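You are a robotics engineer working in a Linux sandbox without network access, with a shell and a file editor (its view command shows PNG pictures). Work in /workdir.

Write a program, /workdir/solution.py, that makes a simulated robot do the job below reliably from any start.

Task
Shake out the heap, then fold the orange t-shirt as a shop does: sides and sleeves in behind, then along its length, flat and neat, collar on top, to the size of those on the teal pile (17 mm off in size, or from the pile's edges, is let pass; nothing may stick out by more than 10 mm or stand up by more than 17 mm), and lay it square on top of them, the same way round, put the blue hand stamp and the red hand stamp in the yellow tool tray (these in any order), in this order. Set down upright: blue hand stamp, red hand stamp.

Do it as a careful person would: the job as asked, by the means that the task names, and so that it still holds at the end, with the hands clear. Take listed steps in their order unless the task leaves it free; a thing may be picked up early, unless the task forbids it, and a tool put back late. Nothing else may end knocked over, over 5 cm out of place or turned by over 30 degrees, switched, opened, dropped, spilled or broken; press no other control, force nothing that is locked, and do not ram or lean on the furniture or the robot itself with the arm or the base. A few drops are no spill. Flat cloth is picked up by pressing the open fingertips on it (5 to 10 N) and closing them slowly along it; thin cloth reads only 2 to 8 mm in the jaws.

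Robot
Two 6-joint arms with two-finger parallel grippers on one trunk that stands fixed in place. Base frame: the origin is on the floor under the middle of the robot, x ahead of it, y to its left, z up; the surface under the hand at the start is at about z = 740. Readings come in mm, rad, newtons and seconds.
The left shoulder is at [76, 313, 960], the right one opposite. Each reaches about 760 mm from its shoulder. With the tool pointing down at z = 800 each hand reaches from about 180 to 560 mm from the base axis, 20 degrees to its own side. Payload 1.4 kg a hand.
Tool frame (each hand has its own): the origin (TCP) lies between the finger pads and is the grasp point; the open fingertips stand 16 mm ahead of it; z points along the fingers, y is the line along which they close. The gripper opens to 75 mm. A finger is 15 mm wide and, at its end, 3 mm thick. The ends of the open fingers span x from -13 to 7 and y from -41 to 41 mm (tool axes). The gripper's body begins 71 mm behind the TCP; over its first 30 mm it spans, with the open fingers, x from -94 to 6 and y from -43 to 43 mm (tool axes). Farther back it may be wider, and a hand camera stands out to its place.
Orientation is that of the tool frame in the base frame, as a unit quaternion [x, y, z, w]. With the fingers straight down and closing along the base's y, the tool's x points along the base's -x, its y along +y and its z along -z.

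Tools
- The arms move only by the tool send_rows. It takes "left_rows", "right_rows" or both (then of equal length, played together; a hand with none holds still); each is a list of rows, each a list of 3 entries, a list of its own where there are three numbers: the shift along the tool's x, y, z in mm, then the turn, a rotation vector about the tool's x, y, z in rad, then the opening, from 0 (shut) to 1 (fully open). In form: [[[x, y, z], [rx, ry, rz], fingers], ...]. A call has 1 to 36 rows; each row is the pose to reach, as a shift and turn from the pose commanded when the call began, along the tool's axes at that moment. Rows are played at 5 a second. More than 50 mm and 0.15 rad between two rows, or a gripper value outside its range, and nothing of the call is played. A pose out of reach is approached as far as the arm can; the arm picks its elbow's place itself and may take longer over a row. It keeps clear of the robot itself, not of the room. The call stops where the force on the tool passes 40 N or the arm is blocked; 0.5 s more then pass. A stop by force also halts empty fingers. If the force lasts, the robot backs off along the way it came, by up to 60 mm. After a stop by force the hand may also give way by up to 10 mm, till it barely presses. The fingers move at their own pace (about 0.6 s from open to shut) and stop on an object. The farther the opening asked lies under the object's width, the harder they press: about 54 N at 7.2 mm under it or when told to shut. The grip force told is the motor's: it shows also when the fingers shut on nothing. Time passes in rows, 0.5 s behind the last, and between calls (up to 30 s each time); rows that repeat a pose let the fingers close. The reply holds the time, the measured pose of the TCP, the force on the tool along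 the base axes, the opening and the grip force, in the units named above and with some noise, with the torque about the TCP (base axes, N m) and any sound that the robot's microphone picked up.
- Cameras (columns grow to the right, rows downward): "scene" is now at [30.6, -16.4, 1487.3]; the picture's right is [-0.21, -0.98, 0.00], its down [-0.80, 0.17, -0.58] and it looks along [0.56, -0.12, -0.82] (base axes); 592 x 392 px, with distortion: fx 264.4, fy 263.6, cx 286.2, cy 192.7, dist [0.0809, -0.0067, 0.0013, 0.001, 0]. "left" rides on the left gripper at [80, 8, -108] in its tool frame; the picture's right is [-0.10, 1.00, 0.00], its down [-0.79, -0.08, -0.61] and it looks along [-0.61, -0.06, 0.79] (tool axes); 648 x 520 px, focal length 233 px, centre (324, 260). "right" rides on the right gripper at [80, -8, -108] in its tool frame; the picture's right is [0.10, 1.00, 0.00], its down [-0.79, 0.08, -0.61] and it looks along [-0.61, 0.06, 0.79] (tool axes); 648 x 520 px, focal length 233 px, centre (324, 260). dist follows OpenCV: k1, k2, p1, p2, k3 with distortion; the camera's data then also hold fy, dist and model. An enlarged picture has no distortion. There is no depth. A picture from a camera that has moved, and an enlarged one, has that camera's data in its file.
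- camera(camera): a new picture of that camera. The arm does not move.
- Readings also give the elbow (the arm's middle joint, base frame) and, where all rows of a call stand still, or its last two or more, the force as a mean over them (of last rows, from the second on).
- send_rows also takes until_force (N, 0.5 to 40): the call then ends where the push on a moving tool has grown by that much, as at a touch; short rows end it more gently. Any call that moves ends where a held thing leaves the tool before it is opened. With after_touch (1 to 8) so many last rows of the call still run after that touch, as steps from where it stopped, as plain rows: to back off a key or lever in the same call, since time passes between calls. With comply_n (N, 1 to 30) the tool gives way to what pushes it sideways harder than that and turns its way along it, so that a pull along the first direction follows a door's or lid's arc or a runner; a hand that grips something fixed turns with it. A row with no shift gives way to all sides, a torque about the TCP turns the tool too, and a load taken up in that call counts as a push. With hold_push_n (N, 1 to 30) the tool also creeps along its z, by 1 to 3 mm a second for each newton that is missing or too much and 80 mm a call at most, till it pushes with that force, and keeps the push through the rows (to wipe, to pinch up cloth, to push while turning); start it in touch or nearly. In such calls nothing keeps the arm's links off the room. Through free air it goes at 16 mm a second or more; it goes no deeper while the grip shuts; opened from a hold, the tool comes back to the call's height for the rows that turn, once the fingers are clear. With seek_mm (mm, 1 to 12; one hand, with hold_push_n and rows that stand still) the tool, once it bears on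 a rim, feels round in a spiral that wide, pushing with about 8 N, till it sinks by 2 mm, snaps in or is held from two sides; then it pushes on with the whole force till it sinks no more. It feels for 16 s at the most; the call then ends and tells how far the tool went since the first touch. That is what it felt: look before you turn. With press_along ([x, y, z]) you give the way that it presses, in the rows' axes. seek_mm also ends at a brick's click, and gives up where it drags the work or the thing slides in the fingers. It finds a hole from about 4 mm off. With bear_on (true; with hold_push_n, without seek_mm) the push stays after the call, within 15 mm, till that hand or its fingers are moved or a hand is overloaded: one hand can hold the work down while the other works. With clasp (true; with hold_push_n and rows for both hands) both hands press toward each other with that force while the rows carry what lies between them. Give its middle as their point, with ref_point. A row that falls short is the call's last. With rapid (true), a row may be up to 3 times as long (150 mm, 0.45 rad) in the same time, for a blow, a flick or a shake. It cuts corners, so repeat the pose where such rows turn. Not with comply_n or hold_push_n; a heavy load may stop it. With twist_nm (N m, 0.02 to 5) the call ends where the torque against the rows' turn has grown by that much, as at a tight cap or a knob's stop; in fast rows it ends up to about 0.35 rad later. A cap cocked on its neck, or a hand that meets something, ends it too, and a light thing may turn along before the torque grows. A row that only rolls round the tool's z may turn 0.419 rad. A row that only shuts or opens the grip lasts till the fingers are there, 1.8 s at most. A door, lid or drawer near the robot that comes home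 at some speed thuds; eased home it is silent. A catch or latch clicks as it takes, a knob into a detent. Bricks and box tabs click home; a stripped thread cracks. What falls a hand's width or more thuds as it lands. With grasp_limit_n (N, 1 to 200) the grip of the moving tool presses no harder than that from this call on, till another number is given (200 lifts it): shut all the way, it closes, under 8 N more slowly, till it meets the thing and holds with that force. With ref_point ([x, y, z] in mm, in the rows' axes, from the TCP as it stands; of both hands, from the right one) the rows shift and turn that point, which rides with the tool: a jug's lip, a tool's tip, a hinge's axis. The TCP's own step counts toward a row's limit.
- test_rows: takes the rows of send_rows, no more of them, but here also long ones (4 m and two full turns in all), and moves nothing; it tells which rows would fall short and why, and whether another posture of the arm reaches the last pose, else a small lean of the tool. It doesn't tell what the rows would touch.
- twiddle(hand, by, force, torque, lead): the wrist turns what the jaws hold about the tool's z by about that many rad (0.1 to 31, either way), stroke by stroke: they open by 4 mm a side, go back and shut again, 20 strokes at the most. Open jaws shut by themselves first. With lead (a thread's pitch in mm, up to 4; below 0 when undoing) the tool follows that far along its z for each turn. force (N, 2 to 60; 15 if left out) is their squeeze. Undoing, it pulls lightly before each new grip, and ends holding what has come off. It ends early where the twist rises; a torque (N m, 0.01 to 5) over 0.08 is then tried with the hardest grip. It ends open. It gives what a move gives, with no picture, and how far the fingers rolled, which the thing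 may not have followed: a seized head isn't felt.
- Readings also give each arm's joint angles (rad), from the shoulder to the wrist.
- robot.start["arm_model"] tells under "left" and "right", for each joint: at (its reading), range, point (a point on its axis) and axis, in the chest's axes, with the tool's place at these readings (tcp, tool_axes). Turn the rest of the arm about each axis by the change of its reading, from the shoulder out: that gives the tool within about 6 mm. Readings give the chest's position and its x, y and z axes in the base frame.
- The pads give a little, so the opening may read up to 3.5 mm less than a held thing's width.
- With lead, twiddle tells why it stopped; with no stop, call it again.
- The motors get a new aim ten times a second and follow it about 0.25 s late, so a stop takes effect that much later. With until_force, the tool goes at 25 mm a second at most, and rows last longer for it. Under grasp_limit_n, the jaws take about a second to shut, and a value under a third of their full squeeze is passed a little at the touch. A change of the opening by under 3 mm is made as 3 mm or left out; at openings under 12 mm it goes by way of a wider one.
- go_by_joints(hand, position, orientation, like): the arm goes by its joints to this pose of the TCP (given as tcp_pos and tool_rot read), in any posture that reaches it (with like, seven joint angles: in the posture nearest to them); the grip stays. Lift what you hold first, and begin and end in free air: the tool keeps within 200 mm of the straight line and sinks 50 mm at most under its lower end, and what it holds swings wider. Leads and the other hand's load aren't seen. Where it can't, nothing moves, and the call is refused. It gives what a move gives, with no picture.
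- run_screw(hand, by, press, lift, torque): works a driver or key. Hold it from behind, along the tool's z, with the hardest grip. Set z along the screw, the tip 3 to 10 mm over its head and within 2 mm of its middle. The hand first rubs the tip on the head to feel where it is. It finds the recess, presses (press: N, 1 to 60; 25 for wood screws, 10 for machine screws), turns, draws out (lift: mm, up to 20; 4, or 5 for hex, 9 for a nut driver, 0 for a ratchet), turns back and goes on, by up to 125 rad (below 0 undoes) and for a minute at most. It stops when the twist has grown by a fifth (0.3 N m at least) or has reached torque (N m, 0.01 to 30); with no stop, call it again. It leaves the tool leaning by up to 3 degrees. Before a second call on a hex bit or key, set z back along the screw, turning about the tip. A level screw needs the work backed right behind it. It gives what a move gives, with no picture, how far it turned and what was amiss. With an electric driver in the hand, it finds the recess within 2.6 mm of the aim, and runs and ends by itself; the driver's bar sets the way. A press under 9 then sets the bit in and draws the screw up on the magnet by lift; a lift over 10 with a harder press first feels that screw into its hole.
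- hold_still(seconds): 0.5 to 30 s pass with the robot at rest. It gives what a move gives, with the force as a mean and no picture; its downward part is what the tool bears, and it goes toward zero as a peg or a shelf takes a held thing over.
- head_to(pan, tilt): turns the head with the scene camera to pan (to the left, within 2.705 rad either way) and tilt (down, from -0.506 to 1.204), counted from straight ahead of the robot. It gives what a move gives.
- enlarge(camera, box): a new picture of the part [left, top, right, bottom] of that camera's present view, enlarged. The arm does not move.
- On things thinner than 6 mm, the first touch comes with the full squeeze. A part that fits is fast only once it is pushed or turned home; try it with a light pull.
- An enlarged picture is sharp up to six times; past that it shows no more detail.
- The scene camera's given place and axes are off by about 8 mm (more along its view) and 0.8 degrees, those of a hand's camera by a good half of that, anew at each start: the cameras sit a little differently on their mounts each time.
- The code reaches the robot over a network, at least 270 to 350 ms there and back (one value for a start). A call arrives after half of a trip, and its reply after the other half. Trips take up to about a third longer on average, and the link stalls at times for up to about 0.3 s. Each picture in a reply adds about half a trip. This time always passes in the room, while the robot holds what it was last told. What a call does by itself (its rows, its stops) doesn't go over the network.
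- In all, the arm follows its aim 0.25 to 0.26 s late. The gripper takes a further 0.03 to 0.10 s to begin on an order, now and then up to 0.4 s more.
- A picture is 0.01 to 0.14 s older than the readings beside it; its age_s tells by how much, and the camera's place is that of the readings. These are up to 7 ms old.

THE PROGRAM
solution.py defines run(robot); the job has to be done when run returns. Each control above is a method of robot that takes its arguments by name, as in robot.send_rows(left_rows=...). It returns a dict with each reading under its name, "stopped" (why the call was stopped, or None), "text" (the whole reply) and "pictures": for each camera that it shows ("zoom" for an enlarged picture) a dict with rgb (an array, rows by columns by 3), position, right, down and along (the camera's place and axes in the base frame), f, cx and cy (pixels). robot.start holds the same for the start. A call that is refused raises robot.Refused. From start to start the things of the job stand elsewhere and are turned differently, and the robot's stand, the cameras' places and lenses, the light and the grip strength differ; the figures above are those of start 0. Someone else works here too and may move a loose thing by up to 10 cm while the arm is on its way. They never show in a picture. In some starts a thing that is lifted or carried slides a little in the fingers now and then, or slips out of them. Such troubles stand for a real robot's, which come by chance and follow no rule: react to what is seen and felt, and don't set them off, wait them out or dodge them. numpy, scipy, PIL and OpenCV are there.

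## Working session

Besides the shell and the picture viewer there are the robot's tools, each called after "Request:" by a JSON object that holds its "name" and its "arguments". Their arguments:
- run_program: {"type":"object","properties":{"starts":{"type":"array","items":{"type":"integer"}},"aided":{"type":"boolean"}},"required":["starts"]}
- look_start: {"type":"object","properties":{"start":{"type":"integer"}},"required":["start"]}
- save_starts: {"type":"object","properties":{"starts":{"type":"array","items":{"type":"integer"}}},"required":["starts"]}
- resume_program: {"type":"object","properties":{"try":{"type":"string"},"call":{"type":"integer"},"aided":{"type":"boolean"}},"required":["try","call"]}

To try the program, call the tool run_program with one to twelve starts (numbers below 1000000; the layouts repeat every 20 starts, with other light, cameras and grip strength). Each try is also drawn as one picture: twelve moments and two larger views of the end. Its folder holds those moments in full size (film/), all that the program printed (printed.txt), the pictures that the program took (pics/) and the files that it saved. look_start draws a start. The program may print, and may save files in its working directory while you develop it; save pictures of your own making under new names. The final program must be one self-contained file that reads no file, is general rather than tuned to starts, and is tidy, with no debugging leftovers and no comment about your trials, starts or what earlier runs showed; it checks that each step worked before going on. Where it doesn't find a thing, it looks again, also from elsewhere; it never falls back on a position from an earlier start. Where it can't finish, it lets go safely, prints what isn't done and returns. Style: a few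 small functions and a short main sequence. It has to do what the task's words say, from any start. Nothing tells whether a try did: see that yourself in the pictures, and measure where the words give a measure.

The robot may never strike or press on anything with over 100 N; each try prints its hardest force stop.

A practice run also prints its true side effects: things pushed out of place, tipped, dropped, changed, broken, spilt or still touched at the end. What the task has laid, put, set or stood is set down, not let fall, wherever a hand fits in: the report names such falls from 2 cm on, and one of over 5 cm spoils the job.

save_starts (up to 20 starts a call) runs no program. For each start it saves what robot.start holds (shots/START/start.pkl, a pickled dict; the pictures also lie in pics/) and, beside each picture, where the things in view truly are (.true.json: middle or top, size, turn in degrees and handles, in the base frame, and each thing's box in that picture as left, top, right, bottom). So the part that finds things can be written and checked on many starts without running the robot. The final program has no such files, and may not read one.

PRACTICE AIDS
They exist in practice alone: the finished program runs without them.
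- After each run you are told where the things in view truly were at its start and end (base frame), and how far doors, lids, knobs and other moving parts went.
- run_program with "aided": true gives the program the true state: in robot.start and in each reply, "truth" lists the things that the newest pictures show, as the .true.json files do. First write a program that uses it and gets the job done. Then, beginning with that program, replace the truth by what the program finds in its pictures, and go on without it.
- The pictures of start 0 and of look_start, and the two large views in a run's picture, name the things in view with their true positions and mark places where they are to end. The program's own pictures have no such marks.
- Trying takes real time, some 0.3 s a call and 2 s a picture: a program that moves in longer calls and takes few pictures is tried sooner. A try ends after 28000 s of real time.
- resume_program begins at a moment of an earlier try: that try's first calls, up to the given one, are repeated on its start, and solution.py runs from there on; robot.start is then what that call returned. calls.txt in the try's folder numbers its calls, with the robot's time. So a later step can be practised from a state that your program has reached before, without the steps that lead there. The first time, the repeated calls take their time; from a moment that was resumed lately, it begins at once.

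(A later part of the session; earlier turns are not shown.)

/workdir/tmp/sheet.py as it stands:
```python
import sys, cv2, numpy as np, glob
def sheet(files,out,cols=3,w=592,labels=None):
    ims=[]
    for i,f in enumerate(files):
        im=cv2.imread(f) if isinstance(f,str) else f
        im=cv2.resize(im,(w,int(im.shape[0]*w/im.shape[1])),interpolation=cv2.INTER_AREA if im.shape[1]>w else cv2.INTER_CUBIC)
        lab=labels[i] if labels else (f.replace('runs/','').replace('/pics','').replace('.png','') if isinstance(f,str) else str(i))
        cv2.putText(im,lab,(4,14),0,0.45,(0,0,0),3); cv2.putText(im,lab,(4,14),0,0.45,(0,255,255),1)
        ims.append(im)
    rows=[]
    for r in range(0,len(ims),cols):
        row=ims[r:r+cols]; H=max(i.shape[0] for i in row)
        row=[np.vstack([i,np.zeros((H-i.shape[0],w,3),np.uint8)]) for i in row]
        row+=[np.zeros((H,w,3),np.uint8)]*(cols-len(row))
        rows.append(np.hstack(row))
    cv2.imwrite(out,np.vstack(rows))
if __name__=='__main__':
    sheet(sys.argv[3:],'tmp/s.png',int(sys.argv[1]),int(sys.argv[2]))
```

```bash
cd /workdir && cat src/b_see.py
```

```text
# ---------------------------------------------------------------- seeing

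COLOURS = {     # tests on log(red / green) and log(green / blue)
    "orange": lambda a, b: (a > 0.25) & (a > b) & (a < 0.9) & (b > 0.03),
    "teal": lambda a, b: (a < -0.25) & (b > -0.22) & (b < 0.15),
    "yellow": lambda a, b: (b > 0.9) & (a > 0) & (a < 0.45),
    "blue": lambda a, b: (a < -0.15) & (b < -0.25),
    "red": lambda a, b: (a > 0.45) & (b < 0.4 * a),
}


def log_colour(rgb):
    light = np.log(cv2.GaussianBlur(rgb.astype(np.float32), (0, 0), 0.8) + 4)
    return light[..., :2] - light[..., 1:], light[..., 1]


def grey_of(rgb):
    tint, light = log_colour(rgb)
    return np.median(tint[(np.abs(tint).max(-1) < 0.25) & (light > np.percentile(light, 30))], 0)


def project(picture, points):
    ray = np.asarray(points, float) - picture["position"]
    depth = np.maximum(ray @ picture["along"], 1e-3)
    x, y = ray @ picture["right"] / depth, ray @ picture["down"] / depth
    if picture.get("dist") is not None:
        (k1, k2, p1, p2, k3), r = picture["dist"], x * x + y * y
        gain = 1 + k1 * r + k2 * r**2 + k3 * r**3
        x, y = x * gain + 2 * p1 * x * y + p2 * (r + 2 * x * x), y * gain + p1 * (r + 2 * y * y) + 2 * p2 * x * y
    return np.stack([picture["cx"] + picture["f"] * x, picture["cy"] + picture.get("fy", picture["f"]) * y], -1)


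def largest(mask):
    count, labels, sizes, _ = cv2.connectedComponentsWithStats(mask.astype(np.uint8))
    return labels == 1 + sizes[1:, cv2.CC_STAT_AREA].argmax() if count > 1 else mask


class Map:
    """A picture as seen from above on the plane at height z; rows run along x and columns along y."""
    CELL = 1.5

    def __init__(self, picture, area, z):
        self.picture, self.origin, self.z = picture, vec(area[0], area[2]), z
        self.xy = np.stack(np.meshgrid(np.arange(*area[:2], self.CELL), np.arange(*area[2:], self.CELL), indexing="ij"), -1)
        self.pixel = project(picture, np.dstack([self.xy, np.full(self.xy.shape[:2], z)])).astype(np.float32)
        self.seen = self.warp(picture.get("free", np.ones(picture["rgb"].shape[:2])))
        self.tint = np.moveaxis(log_colour(picture["rgb"])[0] - picture["grey"], -1, 0)

    def warp(self, mask):
        return cv2.remap(mask.astype(np.float32), self.pixel, None, cv2.INTER_LINEAR) > 0.5

    def mask(self, colour):
        return self.warp(COLOURS[colour](*self.tint))

    def thing(self, colour):
        """The largest patch of that colour, without its holes."""
        return ndimage.binary_fill_holes(largest(ndimage.binary_opening(self.mask(colour) & self.seen, np.ones((2, 2)))))

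    def area(self, mask):
        return mask.sum() * self.CELL**2

    def sample(self, layer, points):
        cells = np.moveaxis((points - self.origin) / self.CELL, -1, 0)
        return ndimage.map_coordinates(layer.astype(np.float32), cells, order=1)

    def moved(self, shift):
        other = copy.copy(self)
        other.origin, other.xy, other.edge, other.middle = (part + shift for part in (self.origin, self.xy, self.edge, self.middle))
        return other

    def outline(self, mask):
        contours = cv2.findContours(mask.astype(np.uint8), cv2.RETR_EXTERNAL, cv2.CHAIN_APPROX_NONE)[0]
        return self.origin + max(contours, key=len)[:, 0, ::-1] * self.CELL


def around(spot, reach):
    return spot[0] - reach, spot[0] + reach, spot[1] - reach, spot[1] + reach


def head_picture(rig, area, heights=(TABLE, PILE_TOP)):
    corners = project(rig.scene, [(x, y, z) for x in area[:2] for y in area[2:] for z in heights])
    size = vec(rig.scene["rgb"].shape[1::-1]) - 1
    box = vec(np.clip(corners.min(0), 0, size), np.clip(corners.max(0), 0, size)).astype(int).tolist()
    picture = rig.call("enlarge", camera="scene", box=box)["pictures"]["zoom"]
    return {**picture, "grey": rig.grey.get("scene"), "position": picture["position"] + rig.nearer * rig.scene["along"]}


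def hand_picture(rig, hand):
    """The hand camera's picture in the head camera's frame, with the part that the gripper leaves free."""
    picture = rig.call("camera", camera=hand)["pictures"][hand]
    turn = rig.reading(hand)[1]
    picture = {**picture, "grey": rig.grey.get(hand), "free": np.ones(picture["rgb"].shape[:2], np.uint8),
               "position": picture["position"] + turn.apply(rig.mount[hand]) - rig.offset[hand]}
    half = rig.gap(hand) / 2
    shapes = [[(x, side * (half + y), z) for x, y, z in ((8, -2, 19), (8, 7, 19), (-14, -2, 19), (12, -3, -72),
                                                         (12, 45, -72), (-40, -3, -72), (-40, 45, -72))] for side in (1, -1)]
    for shape in shapes:
        pixels = project(picture, rig.place(hand) + turn.apply(np.array(shape) - TIP))
        cv2.fillConvexPoly(picture["free"], cv2.convexHull(pixels.astype(np.int32)), 0)
    picture["free"][int(picture["cy"] + 0.3 * picture["f"]):] = 0
    return picture


def fingertip_pixel(picture, expected):
    """The point of the dark finger that reaches up into the picture near the expected pixel."""
    left, top = np.round(expected).astype(int) - 28
    patch = cv2.GaussianBlur(picture["rgb"].max(-1).astype(np.float32), (0, 0), 0.8)[top:top + 74, left:left + 57]
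    rows, columns = np.nonzero(largest(patch < np.mean(np.percentile(patch, [8, 75]))))
    return vec(left + columns[rows <= rows.min() + 2].mean(), top + rows.min())


def calibrate_hand(rig, hand):
    """Sets the hand camera's place right by the two fingertips; False where they do not show clearly."""
    picture, turn = hand_picture(rig, hand), rig.reading(hand)[1]
    rig.grey[hand] = grey_of(picture["rgb"][:int(picture["cy"])])
    tips = rig.place(hand) + turn.apply([vec(4, side * (rig.gap(hand) / 2 + 2.5), 16) - TIP for side in (1, -1)])
    seen = [fingertip_pixel(picture, pixel) for pixel in project(picture, tips)]
    fit = optimize.least_squares(lambda shift: (project(picture, tips - shift) - seen).ravel(), np.zeros(3))
    note("tips", hand, fit.x, fit.fun)  #dbg
    if np.abs(fit.fun).max() > 1.6 or np.linalg.norm(fit.x) > 22:
        return False
    rig.mount[hand] += turn.inv().apply(fit.x)
    return True


def aim_head(rig, pan):
    rig.call("head_to", pan=pan, tilt=1.05)
    rig.scene = rig.call("camera", camera="scene")["pictures"]["scene"]


def calibrate(rig):
    """Sets the hand cameras right over bare table, and the head camera's distance by the pile's known size."""
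    hands = list(SIDE)
    for x, y in ((440, 0), (480, -50), (380, 30)):
        if hands:
            rig.move({hand: Goal(vec(x, y + (30 if hand == "left" else -200), 950), down(), OPEN) for hand in hands}, REST)
            hands = [hand for hand in hands if not calibrate_hand(rig, hand)]
    park(rig)
    aim_head(rig, 0.0)
    rig.grey["scene"] = grey_of(head_picture(rig, WORK_AREA)["rgb"])
    pile = look(rig, "teal", PILE_LAYERS, STOCK_AREA)
    scale = np.sqrt(pile.area(pile.shape) / PILE_AREA)
    rig.nearer = np.clip((1 - 1 / scale) * (PILE_TOP - rig.scene["position"][2]) / rig.scene["along"][2], -60, 60)
    note("scale", f"{scale:.3f}", rig.nearer)  #dbg


def look(rig, colour="orange", heights=(CLOTH,), area=WORK_AREA, least=8000):
    """Map with the largest thing of a colour, cut to what it covers at all the heights; else it looks about."""
    for pan in (None, 0.4, -0.4, 0.0):
        if pan is not None:
            area = WHOLE_TABLE
            aim_head(rig, pan)
        picture = head_picture(rig, area)
        views = [Map(picture, area, z) for z in heights]
        view = views[-1]
        view.shape = np.logical_and.reduce([layer.thing(colour) for layer in views])
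        if view.area(view.shape) > least:
            view.edge, view.middle = view.outline(view.shape), view.xy[view.shape].mean(0)
            return view
    raise Mishap(f"nothing {colour} is to be seen")


def shift_seen(rig, hand, view, spot, colour="orange", spread=28, reach=36):
    """How far from the head camera's view the hand camera sees the thing round the spot, and the share that differs."""
    close = Map(hand_picture(rig, hand), around(spot, 2 * spread + reach), view.z)
    border = int(reach / Map.CELL)
    cells = close.xy[border:-border, border:-border]
    weight = np.exp(-((cells - spot)**2).sum(-1) / (2 * spread**2)).astype(np.float32)
    known = close.seen.astype(np.float32)
    agree = cv2.matchTemplate((2 * close.mask(colour).astype(np.float32) - 1) * known,
                              (2 * view.sample(view.shape, cells) - 1) * weight, cv2.TM_CCORR)
    total = cv2.matchTemplate(known, weight, cv2.TM_CCORR)
    differ = np.where(total > 0.3 * weight.sum(), 0.5 - 0.5 * agree / np.maximum(total, 1), 1)
    shifts = (np.moveaxis(np.indices(differ.shape), 0, -1) - border) * Map.CELL
    best = np.unravel_index((differ + 0.03 * (shifts**2).sum(-1) / reach**2).argmin(), differ.shape)
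    note("register", hand, shifts[best], "differ", f"{differ[best]:.3f}", "offset", rig.offset[hand], "hand off spot", rig.place(hand)[:2] - spot - shifts[best])  #dbg
    draw(close, "reg" + hand[0], [spot + shifts[best], rig.place(hand)], [view.edge + shifts[best]], 2)  #dbg
    return shifts[best], differ[best]


def shows_front(rig, x, y, top):
    """Whether the line of white lettering shows on the shirt that hangs at (x, y) from the height top."""
    picture = head_picture(rig, (x - 30, x + 30, y - 200, y + 200), (top - 440, top))
    tint, light = log_colour(picture["rgb"])
    redness = (tint - picture["grey"])[..., 0]
    cloth = largest(COLOURS["orange"](redness, (tint - picture["grey"])[..., 1]))
    if not cloth.any():
        return False
    white = (ndimage.binary_erosion(ndimage.binary_fill_holes(cloth), iterations=3)
             & (redness < 0.6 * np.median(redness[cloth])) & (light > np.median(light[cloth]) + 0.2))
    wide = white.any(0).sum() / np.percentile(cloth.sum(1), 75)
    note("lettering", f"{wide:.3f}"); cv2.imwrite(f"{len(_log):03d}_front.png", np.where(white[..., None], (255, 0, 0), picture["rgb"][..., ::-1]).astype(np.uint8))  #dbg
    return wide > 0.25


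class Frame:
    """Shirt coordinates: u runs from the collar's peaks toward the hem, v to the left of that."""

    def __init__(self, origin, angle):
        self.origin, self.angle = origin, angle
        self.axes = np.array([along(angle), leftward(along(angle))])

    def at(self, u, v, *z):
        return vec(self.origin + vec(u, v) @ self.axes, *z)

    def local(self, points):
        return (points - self.origin) @ self.axes.T

    def span(self, edge, axis, stations):
        """Least and greatest u (axis 0) or v (axis 1) of an outline, at each station of the other coordinate."""
        points = self.local(edge)
        cuts = [points[np.abs(points[:, 1 - axis] - station) < 3, axis] for station in stations]
        if any(len(cut) == 0 for cut in cuts):
            raise Mishap("the shirt does not lie as expected")
        return np.array([(cut.min(), cut.max()) for cut in cuts])

    def fitted(self, edge, stations):
        """This frame moved onto the outline: midway between its sides at the stations, and to its collar."""
        frame = self
        for _ in range(2):
            slope, middle = stats.theilslopes(frame.span(edge, 1, stations).mean(1), stations, method="joint")[:2]
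            frame = Frame(frame.at(0, middle), frame.angle + np.arctan(slope))
            peaks = [frame.span(edge, 0, side * np.arange(30, 71, 5))[:, 0].min() for side in (1, -1)]
            frame = Frame(frame.at(np.mean(peaks), 0), frame.angle)
        return frame


def farthest(edge, near, direction, within):
    points = edge[np.linalg.norm(edge - near, axis=1) < within]
    if len(points) == 0:
        raise Mishap("the cloth is not where it was left")
    return points[points @ direction > (points @ direction).max() - 1.5].mean(0)


def find_hem(view):
    """The corners of a straight edge as long as the hem, with square corners, and its outward normal; or None."""
    best = (0.0, None, None)
    deep, wide = np.meshgrid(np.arange(-72, 25, 6.0), np.arange(-180, 181, 6.0), indexing="ij")
    inside, outside = (deep < -10) & (np.abs(wide) < 142), (deep > 10) | (np.abs(wide) > 172)
    corner = 1 + 3 * (np.abs(wide) > 110)
    for first in view.edge[::6]:
        for second in view.edge[::6][np.abs(np.linalg.norm(view.edge[::6] - first, axis=1) - 305) < 25]:
            across = unit(first - second)
            out = -leftward(across)
            cloth = view.sample(view.shape, (first + second) / 2 + deep[..., None] * out + wide[..., None] * across)
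            score = min(np.average(cloth[inside], weights=corner[inside]), 1 - np.average(cloth[outside], weights=corner[outside]))
            best = max(best, (score + 0.01 * out[0], first, second), key=lambda found: found[0])
    score, first, second = best
    note("hem score", f"{score:.3f}", first, second)  #dbg
    if score < 0.95:
        return None
    across = unit(first - second)
    out = -leftward(across)
    return farthest(view.edge, first, unit(out + across), 35), farthest(view.edge, second, unit(out - across), 35), out
```

```bash
cd /workdir && cat src/c_shake.py
```

```text
# ---------------------------------------------------------------- handling cloth

def pinch(rig, view, poses, gap, thickness=(0.6, 12)):
    """Pinches the cloth up at {hand: (spot, turn)}; a hand whose camera looks down steeply is guided by it."""
    def above(hand, height):
        spot, turn = poses[hand]
        return vec(spot, TABLE + 1 + height + max(turn.apply([x, y, 0])[2] for x in (-5, 5) for y in (-gap / 2, gap / 2)))

    def miss(hand, trust):
        if poses[hand][1].apply(unit(CAMERA - TIP))[2] > 0.4:
            shift, differ = shift_seen(rig, hand, view, poses[hand][0])
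            if differ > 0.25:
                raise Mishap("the cloth is not where it was seen")
            rig.offset[hand][:2] += trust * shift
        else: head_picture(rig, around(poses[hand][0], 90)); note("far pose", hand, rig.offset[hand])  #dbg
        return vec(poses[hand][0] - rig.place(hand)[:2], 0)

    for hand in poses:
        rig.offset[hand][2] = 0
    rig.move({hand: Goal(above(hand, 110), poses[hand][1], gap) for hand in poses},
             {hand: Goal(above(hand, 26)) for hand in poses}, REST)
    for hand in poses:
        error, legs = miss(hand, 1), []
        for trust in (1, 0.6, 0.6):
            ready = vec((rig.place(hand) + error + 0.9 * (rig.goal(hand) - rig.place(hand)))[:2], above(hand, 8)[2])
            rig.move(*legs, {hand: Goal(ready + [0, 0, 14])}, {hand: Goal(ready)})
            rig.touch_down(hand)
            rig.offset[hand][2] = np.clip(rig.reading(hand)[0][2] - above(hand, 0)[2], -14, 14)
            error = miss(hand, trust)
            if np.linalg.norm(error) < 6:
                break
            legs = [{hand: Goal(vec(rig.goal(hand)[:2], ready[2] + 14))}]
        rig.press(hand, *[{hand: Goal(gap=opening)} for opening in (*np.arange(gap - 9, 13, -9), 0)], {"rows": 2})
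        note("pinched", hand, "miss", error, "z", rig.place(hand)[2], "gap", rig.gap(hand))  #dbg
        if not thickness[0] < rig.gap(hand) < thickness[1]:
            raise Mishap(f"the {hand} hand did not get hold of the cloth")


def check_hold(rig, hands=SIDE):
    if any(rig.gap(hand) < 0.5 for hand in hands):
        raise Mishap("the cloth slipped from the fingers")


def let_go(rig, hands=SIDE):
    """Opens the hands where they are, lifts them off and parks them."""
    rig.move({hand: Goal(gap=max(36, rig.aim[hand].gap)) for hand in hands}, REST, rig.shifted(vec(0, 0, 40), hands, rows=2),
             {hand: Goal(vec(rig.goal(hand)[:2], max(900, rig.goal(hand)[2] + 40))) for hand in hands},
             {hand: parked(hand) for hand in hands})


def pair(x, y, z, width, turn=0.0, toe=None, **pace):
    """Both hands, so far apart about a middle, on a line that is turned from the y axis."""
    half = vec(leftward(along(turn)) * width / 2, 0)
    return {**{hand: Goal(vec(x, y, z) + side * half, None if toe is None else down(turn / 2 - side * toe))
               for hand, side in SIDE.items()}, **pace}


def hang(rig, x, y, z, width, widest):
    """Lifts the held cloth clear, draws it taut and shakes it; gives the distance between the hands."""
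    apart = rig.goal("left") - rig.goal("right")
    turn, start = bearing(apart) - np.pi / 2, np.linalg.norm(apart)
    rig.move(rig.shifted(vec(0, 0, 70), rows=3), pair(400, y + 30 * abs(turn), 1000, min(start, width), 0.55 * turn, 0.3),
             pair(x, y, z, width, toe=0.25))
    check_hold(rig)
    while width < widest:
        width += 30
        rig.move(pair(x, y, z, width), REST)
        pull = sum(side * (rig.goal(hand) - rig.place(hand))[1] for hand, side in SIDE.items())
        if pull > 17:
            width -= pull - 10
            break
    rig.move(*[pair(x + swing, y, z, width, step=140) for swing in (60, -60, 60, -60, 60, -60, 0)], {"rows": 3}, rapid=True)
    check_hold(rig)
    return width


def turn_round(rig):
    """Lays the held edge down along x and takes it again with the hands exchanged."""
    def turned(y, z, turn):
        leg = pair(405, y, z, 290, turn, 0.3)
        return {**leg, "left": Goal(leg["left"].place, down(-0.5 * turn, (0, -0.5)))}

    rig.move(pair(420, -130, 1120, 290, 0.0, 0.3), turned(-150, 1080, 0.8), turned(-130, 940, 1.2), turned(-50, 830, 1.5),
             turned(35, 775, 1.57), turned(45, 760, 1.57))
    left_at = {"left": rig.place("right")[:2], "right": rig.place("left")[:2]}
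    let_go(rig)
    view = look(rig)
    spots = {}
    for hand, side in SIDE.items():
        out = unit(vec(side, 0.7))
        spots[hand] = farthest(view.edge, left_at[hand], out, 70) - 12 * out, out
    draw(view, "turn", [spot for spot, _ in spots.values()] + list(left_at.values())); tell()  #dbg
    pinch(rig, view, pinch_poses(spots), 36)


def open_up(rig, view, y):
    """Lifts the heap by its two outermost points, shakes it and draws it down flat with its lower edge farthest."""
    apart = np.linalg.norm(view.edge[:, None] - view.edge[None], axis=-1)
    ends = sorted(view.edge[list(np.unravel_index(apart.argmax(), apart.shape))], key=lambda end: -end @ vec(0.3, 1))
    out = unit(ends[0] - ends[1])
    spots = {hand: (end - 11 * side * out, side * out) for (hand, side), end in zip(SIDE.items(), ends)}
    draw(view, "heap", [spot for spot, _ in spots.values()]); tell()  #dbg
    pinch(rig, view, pinch_poses(spots), 36)
    width = hang(rig, 400, y, 1170, 340, 460)
    if not shows_front(rig, 400, y, 1170):
        turn_round(rig)
        width = hang(rig, 400, y, 1170, 340, 460)
        shows_front(rig, 400, y, 1170); tell()  #dbg
    rig.move(pair(620, y, 1130, width), pair(560, y, 1040, width), pair(330, y, 830, width), pair(270, y, 770, width, toe=0.7))
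    let_go(rig)


def take_hem(rig, view, hem, y):
    """Hangs the shirt up by its hem corners with its back toward the robot."""
    *corners, out = hem
    corners.sort(key=lambda corner: -corner @ vec(0.3, 1))
    across = unit(corners[0] - corners[1])
    spots = {hand: (corner - 9 * side * across - 9 * out, unit(side * across + 0.3 * out))
             for (hand, side), corner in zip(SIDE.items(), corners)}
    draw(view, "hem", [spot for spot, _ in spots.values()]); tell()  #dbg
    pinch(rig, view, pinch_poses(spots), 36)
    hang(rig, 330, y, 1250, 240, 300)
    if shows_front(rig, 330, y, 1250):
        turn_round(rig)
        hang(rig, 330, y, 1250, 240, 300)


def lay_flat(rig, lane):
    """Swings the hanging shirt down on its face, collar first, till it lies open; the hands keep the hem."""
    def over(u, z, **pace):
        return pair(*lane.at(u, 0), z, 300, lane.angle, **pace)

    for attempt in range(4):
        rig.move(over(170, 1240), {"rows": 2}, over(-20, 1200, step=100), over(95, 1060, step=110),
                 over(380, 810, step=110), over(418, 758), rapid=True)
        check_hold(rig)
        view = look(rig)
        frame = lane.fitted(view.edge, np.arange(220, 361, 20))
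        width = np.median(np.diff(frame.span(view.edge, 1, np.arange(220, 361, 20))))
        length = np.mean([frame.local(rig.place(hand)[:2])[0] for hand in SIDE])
        reach = frame.local(view.edge)[:, 1]
        draw(view, "flat", [frame.at(0, 0), frame.at(436, 0), rig.place("left"), rig.place("right")]); tell(); note("flat", frame.origin, frame.angle, "width", width, "length", length, "sleeves", reach.max(), reach.min(), "area", view.area(view.shape))  #dbg
        if width > 310 and length > 405 and min(reach.max(), -reach.min()) > 220 - 10 * attempt:
            return frame
        rig.move(over(380, 830), over(200, 1100), over(100, 1250))
        hang_shake(rig, lane)
    raise Mishap("the shirt does not lie flat")


def hang_shake(rig, lane):
    rig.move(*[pair(*lane.at(100 + swing, 0), 1250, 300, lane.angle, step=140) for swing in (60, -60, 60, -60, 0)], {"rows": 3}, rapid=True)


def shake_out(rig, lane):
    """Takes the shirt from any heap to lying flat on its face, held by the hem; gives its frame."""
    y = lane.origin[1]
    for _ in range(5):
        view = look(rig)
        hem = find_hem(view)
        if hem:
            take_hem(rig, view, hem, y + 10)
            return lay_flat(rig, lane)
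        open_up(rig, view, max(y - 25, -110))
    raise Mishap("the hem does not come free")
```

```bash
cd /workdir && cat src/d_fold.py src/f_main.py; cat exp/e4.py
```

```text
# ---------------------------------------------------------------- folding

def fold_hem_sides(rig, frame, end=22):
    """Carries each held hem corner over to near the middle line."""
    for hand, side in SIDE.items():
        u = frame.local(rig.goal(hand)[:2])[0]
        rig.move(*[{hand: Goal(frame.at(u - back, side * v, z))}
                   for back, v, z in ((4, 125, 790), (8, 75, 800), (3, end + 12, 765), (2, end, 752))], REST)
        note("flap", hand, frame.local(rig.place(hand)[:2]), rig.place(hand)[2])  #dbg
        check_hold(rig, [hand])
        rig.move({hand: Goal(gap=30)}, {hand: Goal(frame.at(u + 4, side * (end - 8), 790)), "rows": 2},
                 {hand: Goal(frame.at(u - 30, side * 20, 880))}, {hand: parked(hand)})


def take_hem_corners(rig, frame):
    view = look(rig)
    spots = {}
    for hand, side in SIDE.items():
        out = side * frame.axes[1]
        corner = farthest(view.edge, frame.at(430, side * 150), unit(out + frame.axes[0]), 70)
        spots[hand] = corner - 10 * out - 11 * frame.axes[0], out
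    draw(view, "corners", [spot for spot, _ in spots.values()]); tell()  #dbg
    pinch(rig, view, pinch_poses(spots), 36)


def fold_sleeve(rig, frame, hand):
    """Turns one sleeve, and the side below it, over onto the back."""
    view, side = look(rig), SIDE[hand]
    out = side * frame.axes[1]
    spot = farthest(view.edge, frame.at(104, side * 220), unit(out - 0.25 * frame.axes[0]), 90) - 12 * out
    u, v = frame.local(spot) * (1, side)
    end = frame.at(106, -side * 24)
    draw(view, "sleeve", [spot, end]); tell()  #dbg
    poses = pinch_poses({hand: (spot, out)})
    pinch(rig, view, poses, 36)
    turn, inward = poses[hand][1], unit(end - spot)
    arc = [{hand: Goal(vec(spot + (end - spot) * (1 - np.cos(angle)) / 2,
                           743 + 80 * np.sin(angle) + 12 * angle / np.pi + 8 * (angle < 1.6)),
                       leaning(0.5 * inward * -angle / np.pi) * turn), "step": 35} for angle in np.pi * np.arange(1, 7) / 6]
    rig.move(*arc, REST)
    note("sleeve", hand, u, v, "end", frame.local(rig.place(hand)[:2]), rig.place(hand)[2])  #dbg
    check_hold(rig, [hand])
    last = rig.goal(hand)
    rig.move({hand: Goal(gap=28)}, {hand: Goal(last + vec(20 * inward, 6)), "rows": 3},
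             {hand: Goal(last + vec(20 * inward, 110), turn)}, {hand: parked(hand)})


def fold_length(rig, frame):
    """Takes the strip by its hem corners and lays the hem just short of the collar."""
    view = look(rig, heights=(CLOTH + 7,))
    frame = frame.fitted(view.edge, np.arange(60, 401, 20))
    sides = frame.span(view.edge, 1, np.arange(40, 421, 20))
    draw(view, "strip", [frame.at(0, 0), frame.at(436, 0)]); tell(); note("strip", frame.origin, frame.angle, "\n", sides.T.round(0))  #dbg
    right, left = np.median(sides[-4:-1], 0)
    middle = np.median(sides[1:7].mean(1))
    corners = {"left": left - 14, "right": right + 14}
    spots = {hand: (frame.at(np.median(frame.span(view.edge, 0, v - SIDE[hand] * vec(0, 8, 16))[:, 1]) - 12, v),
                    SIDE[hand] * frame.axes[1] + 0.9 * frame.axes[0]) for hand, v in corners.items()}
    pinch(rig, view, pinch_poses(spots, dip=0.08), 54)

    def carried(hand, share, z, swivel):
        side, start = SIDE[hand], frame.local(spots[hand][0])
        u, v = start + (vec(86, middle + side * 63) - start) * share
        facing = bearing(outward(hand, frame.at(u, v)))
        yaw = np.clip(frame.angle - side * (0.75 + 1.55 * swivel), facing - 1.65, facing + 1.65)
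        return Goal(frame.at(u, v + side * (8 + 10 * min(1, 2 * swivel)), z), down(yaw, 0.55 * along(yaw)))

    rig.move(*[{hand: carried(hand, *stage) for hand in SIDE} for stage in (
        (0.03, 780, 0), (0.15, 810, 0), (0.5, 815, 0), (0.72, 800, 0), (0.85, 790, 0.5), (0.95, 780, 0.9), (1, 768, 1))], REST)
    note("fold end", [(frame.local(rig.place(hand)[:2]), round(rig.place(hand)[2])) for hand in SIDE])  #dbg
    check_hold(rig)

    def away(u, v, z, turn=None, **pace):
        return {**{hand: Goal(rig.goal(hand) + vec(vec(u, side * v) @ frame.axes, z), turn and carried(hand, 1, 0, turn).turn)
                   for hand, side in SIDE.items()}, **pace}

    rig.move({hand: Goal(gap=28) for hand in SIDE}, away(-12, 4, 8, rows=3), away(0, 8, 60), away(30, 26, 160, 0.5),
             {hand: parked(hand) for hand in SIDE})
    return frame


# ---------------------------------------------------------------- laying it on the pile

def find_pile(rig):
    """The frame of the pile's top shirt, whose collar points away from the robot."""
    view = look(rig, "teal", PILE_LAYERS, STOCK_AREA)
    frame = Frame(view.middle + (PACK[0] / 2, 0), np.pi).fitted(view.edge, np.arange(50, 191, 10))
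    frame = Frame(frame.at(-7, 3), frame.angle + 0.015)        # the lower shirt shows at two of the top one's edges
    draw(view, "pile", [frame.at(0, 0), frame.at(229, 0)], [view.edge]); note("pile", frame.at(114.5, 0), frame.angle - np.pi, frame.span(view.edge, 0, [-50, 0, 50]).T, frame.span(view.edge, 1, [40, 110, 190]).T, truth("teal"))  #dbg
    return frame


def shoulder_turn(hand, angle, tip):
    """Jaws that close along the shirt and lean in from its sides, so that the two hands have room."""
    yaw = angle - SIDE[hand] * np.pi / 2
    return down(yaw, 0.5 * along(yaw) + tip * along(angle))


def lift_pack(rig, frame):
    """Pinches all layers at the shoulders and lifts the pack so that it hangs with its front to the robot."""
    view = look(rig, heights=(CLOTH + 11,))
    frame = frame.fitted(view.edge, np.arange(60, 191, 10))
    length = np.median(frame.span(view.edge, 0, np.arange(-60, 61, 15))[:, 1])
    draw(view, "pack", [frame.at(0, 0), frame.at(length, 0)]); tell(); note("pack", frame.origin, frame.angle, "length", frame.span(view.edge, 0, np.arange(-75, 76, 15)).T.round(0), "\n", frame.span(view.edge, 1, np.arange(30, 211, 20)).T.round(0))  #dbg
    pinch(rig, view, {hand: (frame.at(43, side * 60), shoulder_turn(hand, frame.angle, 0.2)) for hand, side in SIDE.items()},
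          70, (4.5, 16))
    rig.move(*[{hand: Goal(frame.at(43 + u, side * 67, z), shoulder_turn(hand, frame.angle, tip)) for hand, side in SIDE.items()}
               for u, z, tip in ((10, 790, 0.3), (40, 830, 0.3), (70, 890, 0.2), (130, 970, 0.1), (130, 1040, 0))])
    check_hold(rig)
    return length


def lay_on_pile(rig, pile, length):
    """Sets the fold down at the pile's near edge and lays the pack over toward the far one, till it lies square."""
    angle, near, far, ahead = pile.angle - np.pi, 0.0, 0.0, dict.fromkeys(SIDE, 0.0)

    def over(u, z, tip=0.0, left_yaw=0.8):
        share = np.clip((u - 50) / 150, 0, 1)
        leg = {hand: Goal(pile.at(u - ahead[hand], share * near + (1 - share) * far - side * 67, z), shoulder_turn(hand, angle, tip))
               for hand, side in SIDE.items()}
        return {**leg, "left": Goal(leg["left"].place, down(angle - left_yaw, (tip, -0.45))), "step": 25}

    path = ((226, 975, 0, 0.8), (198, 958, 0, 0.9), (128, 897, -0.2, 1.2), (70, 830, -0.5, 1.5), (56, 802, -0.6, 1.57))
    rig.move({**over(118, 1030, 0, 1.2), "step": 35}, over(213, 1010))
    for attempt in range(3):
        rig.move(over(*path[0]), REST)
        rig.move(*[over(*stage) for stage in path[1:]], REST)
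        check_hold(rig)
        view = look(rig, heights=(PILE_TOP + 12,), area=around(pile.at(115, 0), 170))
        fold = pile.span(view.edge, 0, vec(-60, -45, 45, 60))[:, 1].reshape(2, 2).mean(1) - (PACK[0] + length) / 2
        middle = pile.span(view.edge, 1, vec(90, 110, 170, 190)).mean(1).reshape(2, 2).mean(1)
        draw(view, "land", [pile.at(u, v) for u in (0, 229) for v in (-94, 94)] + [rig.place(h) for h in SIDE], k=2); tell(); note("land: fold", fold, "middle", middle, [(pile.local(rig.place(hand)[:2]), round(rig.place(hand)[2])) for hand in SIDE])  #dbg
        if max(np.abs(fold).max(), np.abs(middle).max()) < 6 or attempt == 2:
            break
        rig.move(*[over(*stage) for stage in path[-2::-1]], over(220, 1000))
        far, near = far - middle[0], near - middle[1]
        ahead = {hand: ahead[hand] + error for hand, error in zip(SIDE, fold)}
    forward = vec(-pile.axes[0], 0)
    rig.move({hand: Goal(gap=26) for hand in SIDE}, rig.shifted(45 * forward, rows=4),
             {hand: Goal(rig.goal(hand) + 50 * forward + (0, side * 26, 140)) for hand, side in SIDE.items()},
             {hand: parked(hand) for hand in SIDE})
    view = look(rig, heights=(PILE_TOP + 12,), area=around(pile.at(115, 0), 170))  #dbg
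    draw(view, "final", [pile.at(u, v) for u in (0, 229) for v in (-94, 94)], k=2); tell(); note("final", pile.span(view.edge, 0, np.arange(-75, 76, 15)).T.round(0), "\n", pile.span(view.edge, 1, np.arange(30, 211, 20)).T.round(0))  #dbg


# ---------------------------------------------------------------- the job

def run(robot):
    rig = Rig(robot)
    calibrate(rig)
    pile = find_pile(rig)
    y = np.clip(pile.at(115, 0)[1] - 370, -130, -55)
    lane = Frame(vec(230, y), np.arctan2(-15 - y, 420) if y > -100 else 0.15)
    frame = shake_out(rig, lane)
    fold_hem_sides(rig, frame)
    for hand in SIDE:
        fold_sleeve(rig, frame, hand)
    frame = fold_length(rig, frame)
    pile = find_pile(rig)
    lay_on_pile(rig, pile, lift_pack(rig, frame))
    put_stamp(rig, "red", 1)
    put_stamp(rig, "blue", -1)
PATHS = {   # (u back, v, height)
    'p1': ((3, 110, 50), (8, 60, 100), (8, 30, 122), (4, 22, 80), (2, 20, 40), (2, 18, 12)),
    'p2': ((6, 110, 50), (20, 60, 100), (28, 30, 122), (28, 22, 80), (28, 20, 40), (28, 18, 12)),
    'p3': ((3, 110, 50), (10, 50, 110), (14, 0, 140), (8, 0, 90), (2, 10, 45), (2, 22, 12)),
    'p4': ((3, 130, 45), (5, 90, 80), (6, 55, 98), (4, 36, 70), (2, 30, 36), (2, 30, 12)),
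    'p5': ((3, 125, 55), (10, 85, 110), (14, 45, 150), (8, 34, 100), (2, 32, 50), (2, 32, 12)),
}
def peel(rig, frame, hand, path):
    side = SIDE[hand]; u = frame.local(rig.goal(hand)[:2])[0] if path[-1] == 'h' else 424
    pts = PATHS[path[:2]]
    rig.move(*[{hand: Goal(frame.at(u - back, side * v, TABLE + h)), 'step': 30} for back, v, h in pts], REST)
    note("flap", hand, frame.local(rig.place(hand)[:2]), rig.place(hand)[2])
    zoom(rig, 'z_held', frame.at(370, 0), 150)
    back, v, h = pts[-1]
    rig.move({hand: Goal(gap=30)}, {hand: Goal(frame.at(u - back + 4, side * (v - 12), 775)), "rows": 2},
             {hand: Goal(frame.at(u - 30, side * 20, 880))}, {hand: parked(hand)})
def experiment(robot):
    V = ['p1h', 'p3h', 'p2h', 'p1s', 'p3s', 'p4h', 'p5h', 'p5s', 'p4s', 'p1h']
    variant = V[ticket(41) % len(V)]
    rig = Rig(robot)
    calibrate(rig)
    pile = find_pile(rig)
    note('VARIANT', variant, layout())
    y = np.clip(pile.at(115, 0)[1] - 370, -130, -55)
    lane = Frame(vec(230, y), np.arctan2(-15 - y, 420) if y > -100 else 0.15); keep(lane=lane, pile=pile)
    frame = shake_out(rig, lane); keep(frame=frame)
    if variant[-1] == 'h':
        for hand in SIDE: peel(rig, frame, hand, variant)
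        zoom(rig, 'z_hem', frame.at(370, 0), 150)
    else:
        let_go(rig)
    for hand in SIDE:
        fold_sleeve(rig, frame, hand)
    if variant[-1] == 's':
        take_hem_corners(rig, frame)
        for hand in SIDE: peel(rig, frame, hand, variant)
    zoom(rig, 'z_end', frame.at(370, 0), 150)
    view = look(rig, heights=(CLOTH + 7,)); draw(view, 'strip'); tell(); note('strip', frame.span(view.edge, 1, np.arange(40, 401, 40)).T.round(0))
```

```bash
cd /workdir && cat src/dev.py src/e_stamps.py; cat tmp/lg.sh tmp/sum.sh; ls runs | tail -20; ls runs/041_start12 | head -80
```

```text
# ======== development aids
import time as _time, pickle as _pickle, traceback as _tb
np.set_printoptions(precision=1, suppress=True, linewidth=220)
_lines, _log, _truth, _rigs, _keep = [], [], {}, {}, {}
def layout():
    c = truth('teal')['centre'][:2]; P = [(311,330),(318,314),(322,345),(325,346),(316,239),(337,397),(323,333),(321,343),(321,344),(313,332),(330,329),(311,311),(323,328),(322,321),(326,373),(328,289),(319,312),(334,369),(324,314),(319,343)]
    return int(np.argmin(np.linalg.norm(np.array(P) - c, axis=1)))
def ticket(batch):
    import os
    for i in range(99):
        try: os.mkdir(f'/tmp/ticket_{batch}_{i}'); note('TICKET', i, os.getcwd()); return i
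        except FileExistsError: pass
def keep(**frames): _keep.update({k: (f.origin, f.angle) if isinstance(f, Frame) else f for k, f in frames.items()})
def resumed(robot, folder, n):
    saved = _pickle.load(open(f'/workdir/runs/{folder}/rig.pkl', 'rb')); rig = Rig(robot); state, kept = _pickle.loads(saved[n]); robot.n = n
    vars(rig).update(state); rig.aim = {h: Goal(*g) for h, g in rig.aim.items()}; rig.scene = saved['scene']; _keep.update(kept)
    return rig, {k: Frame(*v) if isinstance(v, tuple) else v for k, v in kept.items()}
def zoom(rig, name, spot, reach=90, z=750):
    cv2.imwrite(f'{len(_log):03d}_{name}.png', head_picture(rig, around(spot, reach), (z, z + 20))['rgb'][..., ::-1])
def note(*a): _lines.append('      ' + ' '.join(f'{x:.2f}' if isinstance(x, (float, np.floating)) else str(x).replace('array', '') for x in a))
print = lambda *a: _lines.append('PRINT ' + ' '.join(map(str, a)))
def show(rig, hands):
    o = rig.state
    _rigs[rig.robot.n] = _pickle.dumps(({k: {h: tuple(g) for h, g in v.items()} if k == 'aim' else v for k, v in vars(rig).items() if k not in ('robot', 'state', 'scene')}, _keep))
    if hasattr(rig, 'scene'): _rigs['scene'] = rig.scene
    for h in hands:
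        _lines.append(f"        {h[0]} goal {rig.goal(h).round(0)} z {rig.aim[h].turn.apply([0,0,1]).round(1)} err {rig.reading(h)[0]-rig.aim[h].place} F {np.array(o.get(h+'_mean force', o[h+'_wrist_force']))} gap {o[h+'_finger_gap']}")
def truth(word='orange'):
    t = [t for k, t in _truth.items() if word in k]
    return t[0] if t else None
def tell():
    t = truth()
    if t: note('truth', str(t['own_corners']).replace('.0', ''), 'neck', t['neck'], 'open', t['lies_open'], 'top', t['top_z'], 'rect', str(t['corners']).replace('.0', ''))
def draw(m, name, pts=(), lines=(), k=1.0):
    rgb = cv2.remap(m.picture['rgb'], m.pixel, None, cv2.INTER_LINEAR); rgb[~m.seen] //= 2
    im = cv2.resize(rgb[::-1, ::-1, ::-1], None, fx=k, fy=k, interpolation=cv2.INTER_CUBIC); H, W = rgb.shape[:2]
    def px(q): i, j = (np.asarray(q)[:2] - m.origin) / m.CELL; return (int((W - 0.5 - j) * k), int((H - 0.5 - i) * k))
    for l in lines: cv2.polylines(im, [np.array([px(q) for q in l])], False, (255, 255, 0), 1)
    for q in pts: cv2.circle(im, px(q), 2, (255, 0, 0), -1)
    cv2.imwrite(f'{len(_log):03d}_{name}.png', im)
class _Logged:
    def __init__(s, robot): s.robot, s.start, s.Refused, s.n = robot, robot.start, robot.Refused, 0; s.keep(s.start)
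    def keep(s, o):
        seen = {}
        for t in o.get('truth') or []: seen.setdefault(t['name'], t)
        _truth.update(seen)
    def __getattr__(s, name):
        def call(**k):
            t = _time.time(); o = getattr(s.robot, name)(**k); s.keep(o); _log.append((name, o))
            if name not in ('camera', 'enlarge'):
                s.n += 1
                _lines.append(f'[{len(_log)}|{s.n}] {name} {"push " if "hold_push_n" in k else ""}real {_time.time()-t:.0f}s t={o.get("time")} ' + str([l[:200] for l in o['text'].split('\n') if not l.startswith(('left_', 'right_', 'time', 'chest', 'head pan', 'right joints', 'left joints', 'taken', 'stops so'))] or ''))
                open('log.txt', 'w').write('\n'.join(_lines) + '\n')
            return o
        return call
_run = globals().get('experiment') or run
def run(robot):
    try: _run(_Logged(robot))
    except Exception: _lines.append(_tb.format_exc())
    finally:
        open('log.txt', 'w').write('\n'.join(_lines) + '\n'); _pickle.dump(_rigs, open('rig.pkl', 'wb')); _pickle.dump([('start', robot.start)] + _log, open('log.pkl', 'wb'))
# ---------------------------------------------------------------- the stamps

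def stamp_turn(spot, lean):
    out = outward("left", spot)
    return down(bearing(out), lean * out)


def lean_for(spot):
    out = outward("left", spot)
    return np.arccos(min(1, -reachable("left", vec(spot, KNOB + 20), down(bearing(out)), 0.06).apply([0, 0, 1])[2]))


def take_stamp(rig, colour, spot, lean):
    """Closes the left hand on the stamp's knob, after following it with the hand camera."""
    def over(height):
        return vec(spot, KNOB + height) + stamp_turn(spot, lean).apply([0, 0, TIP[2]])

    rig.move({"left": Goal(vec(spot, 900), stamp_turn(spot, lean), 44)})
    for _ in range(5):
        rig.move({"left": Goal(over(42), stamp_turn(spot, lean))}, REST)
        close = Map(hand_picture(rig, "left"), around(spot, 130), HANDLE)
        handle = close.thing(colour)
        if close.area(handle) < 100:
            raise Mishap(f"the {colour} stamp is not under the hand")
        shift = close.xy[handle].mean(0) - spot
        draw(close, "stamp", [spot + shift], k=2); note("stamp", colour, spot, shift, close.area(handle), truth(colour)["centre"] if truth(colour) else "")  #dbg
        spot = spot + shift
        if np.linalg.norm(shift) < 8:
            break
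    rig.move({"left": Goal(over(0) + rig.goal("left") - rig.place("left")), "rows": 3}, REST)
    rig.settle({"left": over(0)})
    hand_picture(rig, "left")  #dbg
    rig.move({"left": Goal(gap=0)}, {"rows": 2})
    if not 10 < rig.gap("left") < 30:
        raise Mishap(f"the hand did not close on the {colour} stamp")


def stand_stamp(rig, tray, spot, lean):
    """Carries the held stamp low over the tray's rim and lowers it till it stands."""
    low = rig.place("left")[2]
    rig.move(rig.shifted(vec(0, 0, 52), ["left"], rows=3), REST)
    rig.settle({"left": vec(rig.place("left")[:2], low + 44)}, (0, 0, 1))
    for _ in range(3):
        tips = spot + stamp_turn(spot, lean).apply([0, 0, TIP[2]])[:2]
        rig.move({"left": Goal(vec(tips, rig.goal("left")[2]), stamp_turn(spot, lean)), "step": 30}, REST)
        shift, differ = shift_seen(rig, "left", tray, tray.middle, "yellow", 60, 110)
        if np.linalg.norm(shift) < 10 or differ > 0.2:
            break
        spot, tray = spot + shift, tray.moved(shift)
    rig.move(rig.shifted(vec(tips - rig.place("left")[:2], low + 16 - rig.place("left")[2]), ["left"], rows=2))
    rig.touch_down("left", 2)
    note("stood at", rig.place("left"), "taken at", low)  #dbg
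    rig.move({"left": Goal(gap=44)}, {"rows": 2}, {"left": Goal(vec(rig.goal("left")[:2], low + 70)), "rows": 3},
             {"left": Goal(vec(rig.goal("left")[:2], 920))}, {"left": parked("left")})


def find_stamp(rig, colour):
    return look(rig, colour, (HANDLE,), STOCK_AREA, 150).middle


def put_stamp(rig, colour, end):
    """Stands one stamp in the far (end 1) or near (end -1) half of the tray."""
    tray = look(rig, "yellow", (752, 779), STOCK_AREA)
    lengthwise = np.linalg.eigh(np.cov(tray.xy[tray.shape].T))[1][:, 1]
    target = tray.middle + 32 * end * lengthwise * np.sign(lengthwise[0])
    spot = find_stamp(rig, colour)
    lean = max(lean_for(spot), lean_for(target))
    note("tray", tray.middle, lengthwise, truth("tray"), "lean", lean)  #dbg
    take_stamp(rig, colour, spot, lean)
    stand_stamp(rig, tray, target, lean)


#!/bin/bash
# compact log: lg.sh RUN [from call] [to call]
awk -v a=${2:-0} -v b=${3:-999} '/^\[[0-9]+\|/{n=substr($1,2)+0} n>=a && n<=b' /workdir/runs/$1/log.txt | sed -e 's/ send_rows//; s/real [0-9]*s //; s/  */ /g; s/\[ /[/g; s/\. / /g; s/\.\]/]/g; s/ rect .*//; s/ z \[[^]]*\]//; s/, /,/g' | awk '{ if ($0 ~ /^\[/) printf "\n%s", $0; else printf " |%s", $0 }' | cut -c1-${4:-420}
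#!/bin/bash
# sum.sh RUNPREFIX PATTERN
for d in $(ls -d /workdir/runs/$1_start* | sort -V); do echo "== $(basename $d) $(grep -o 't=[0-9.]*' $d/log.txt | tail -1) $(grep -E 'Mishap|Error|PRINT' $d/log.txt | grep -v 'raise ' | tr '\n' ';' | cut -c1-300)"; grep -E "^ *($2)" $d/log.txt | sed -e 's/  */ /g; s/\[ /[/g; s/\. / /g; s/\.\]/]/g; s/, /,/g' | tr '\n' '|' | cut -c1-${3:-700}; echo; done
039_start2
039_start4
039_start9
040_start0
040_start1
040_start12
040_start13
040_start18
040_start2
040_start4
040_start9
041_start12
041_start15
041_start18
041_start19
041_start29
041_start32
041_start35
041_start38
041_start9
009_pile.png
010_heap.png
012_regl.png
015_regl.png
018_regl.png
020_regr.png
023_regr.png
031_front.png
034_hem.png
036_regl.png
039_regl.png
041_regr.png
044_regr.png
050_front.png
052_flat.png
054_sleeve.png
056_regl.png
059_regl.png
063_sleeve.png
065_regr.png
068_regr.png
071_regr.png
075_corners.png
087_z_held.png
090_z_held.png
092_z_end.png
094_strip.png
calls.txt
film
film.png
log.pkl
log.txt
pics
printed.txt
rig.pkl
solution.py
```

```bash
cd /workdir && ls runs/041_start19 runs/041_start29 | grep -E 'z_|strip|corners' ; python3 tmp/sheet.py 4 1600 runs/041_start12/*z_held.png runs/041_start12/*z_end.png runs/041_start12/*strip.png runs/041_start29/*z_held.png runs/041_start29/*z_end.png runs/041_start29/*strip.png runs/041_start19/*z_held.png runs/041_start19/*z_end.png runs/041_start19/*strip.png
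```

```text
059_z_held.png
062_z_held.png
064_z_hem.png
086_z_end.png
088_strip.png
087_corners.png
105_z_held.png
108_z_held.png
110_z_end.png
112_strip.png
```

View /workdir/tmp/s.png

```text
read_image /workdir/tmp/s.png failed: ret.returncode=1, ret.stderr=b'convert: the picture is 6400x4377 pixels; each side may be at most 4096\n'
```

```bash
cd /workdir && cat tmp/sheet.py; python3 tmp/sheet.py 4 420 runs/041_start12/*z_held.png runs/041_start12/*z_end.png runs/041_start12/*strip.png runs/041_start29/*z_held.png runs/041_start29/*z_end.png runs/041_start29/*strip.png runs/041_start19/*z_held.png runs/041_start19/*z_end.png runs/041_start19/*strip.png
```

```text
import sys, cv2, numpy as np, glob
def sheet(files,out,cols=3,w=592,labels=None):
    ims=[]
    for i,f in enumerate(files):
        im=cv2.imread(f) if isinstance(f,str) else f
        im=cv2.resize(im,(w,int(im.shape[0]*w/im.shape[1])),interpolation=cv2.INTER_AREA if im.shape[1]>w else cv2.INTER_CUBIC)
        lab=labels[i] if labels else (f.replace('runs/','').replace('/pics','').replace('.png','') if isinstance(f,str) else str(i))
        cv2.putText(im,lab,(4,14),0,0.45,(0,0,0),3); cv2.putText(im,lab,(4,14),0,0.45,(0,255,255),1)
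        ims.append(im)
    rows=[]
    for r in range(0,len(ims),cols):
        row=ims[r:r+cols]; H=max(i.shape[0] for i in row)
        row=[np.vstack([i,np.zeros((H-i.shape[0],w,3),np.uint8)]) for i in row]
        row+=[np.zeros((H,w,3),np.uint8)]*(cols-len(row))
        rows.append(np.hstack(row))
    cv2.imwrite(out,np.vstack(rows))
if __name__=='__main__':
    sheet(sys.argv[3:],'tmp/s.png',int(sys.argv[1]),int(sys.argv[2]))
```

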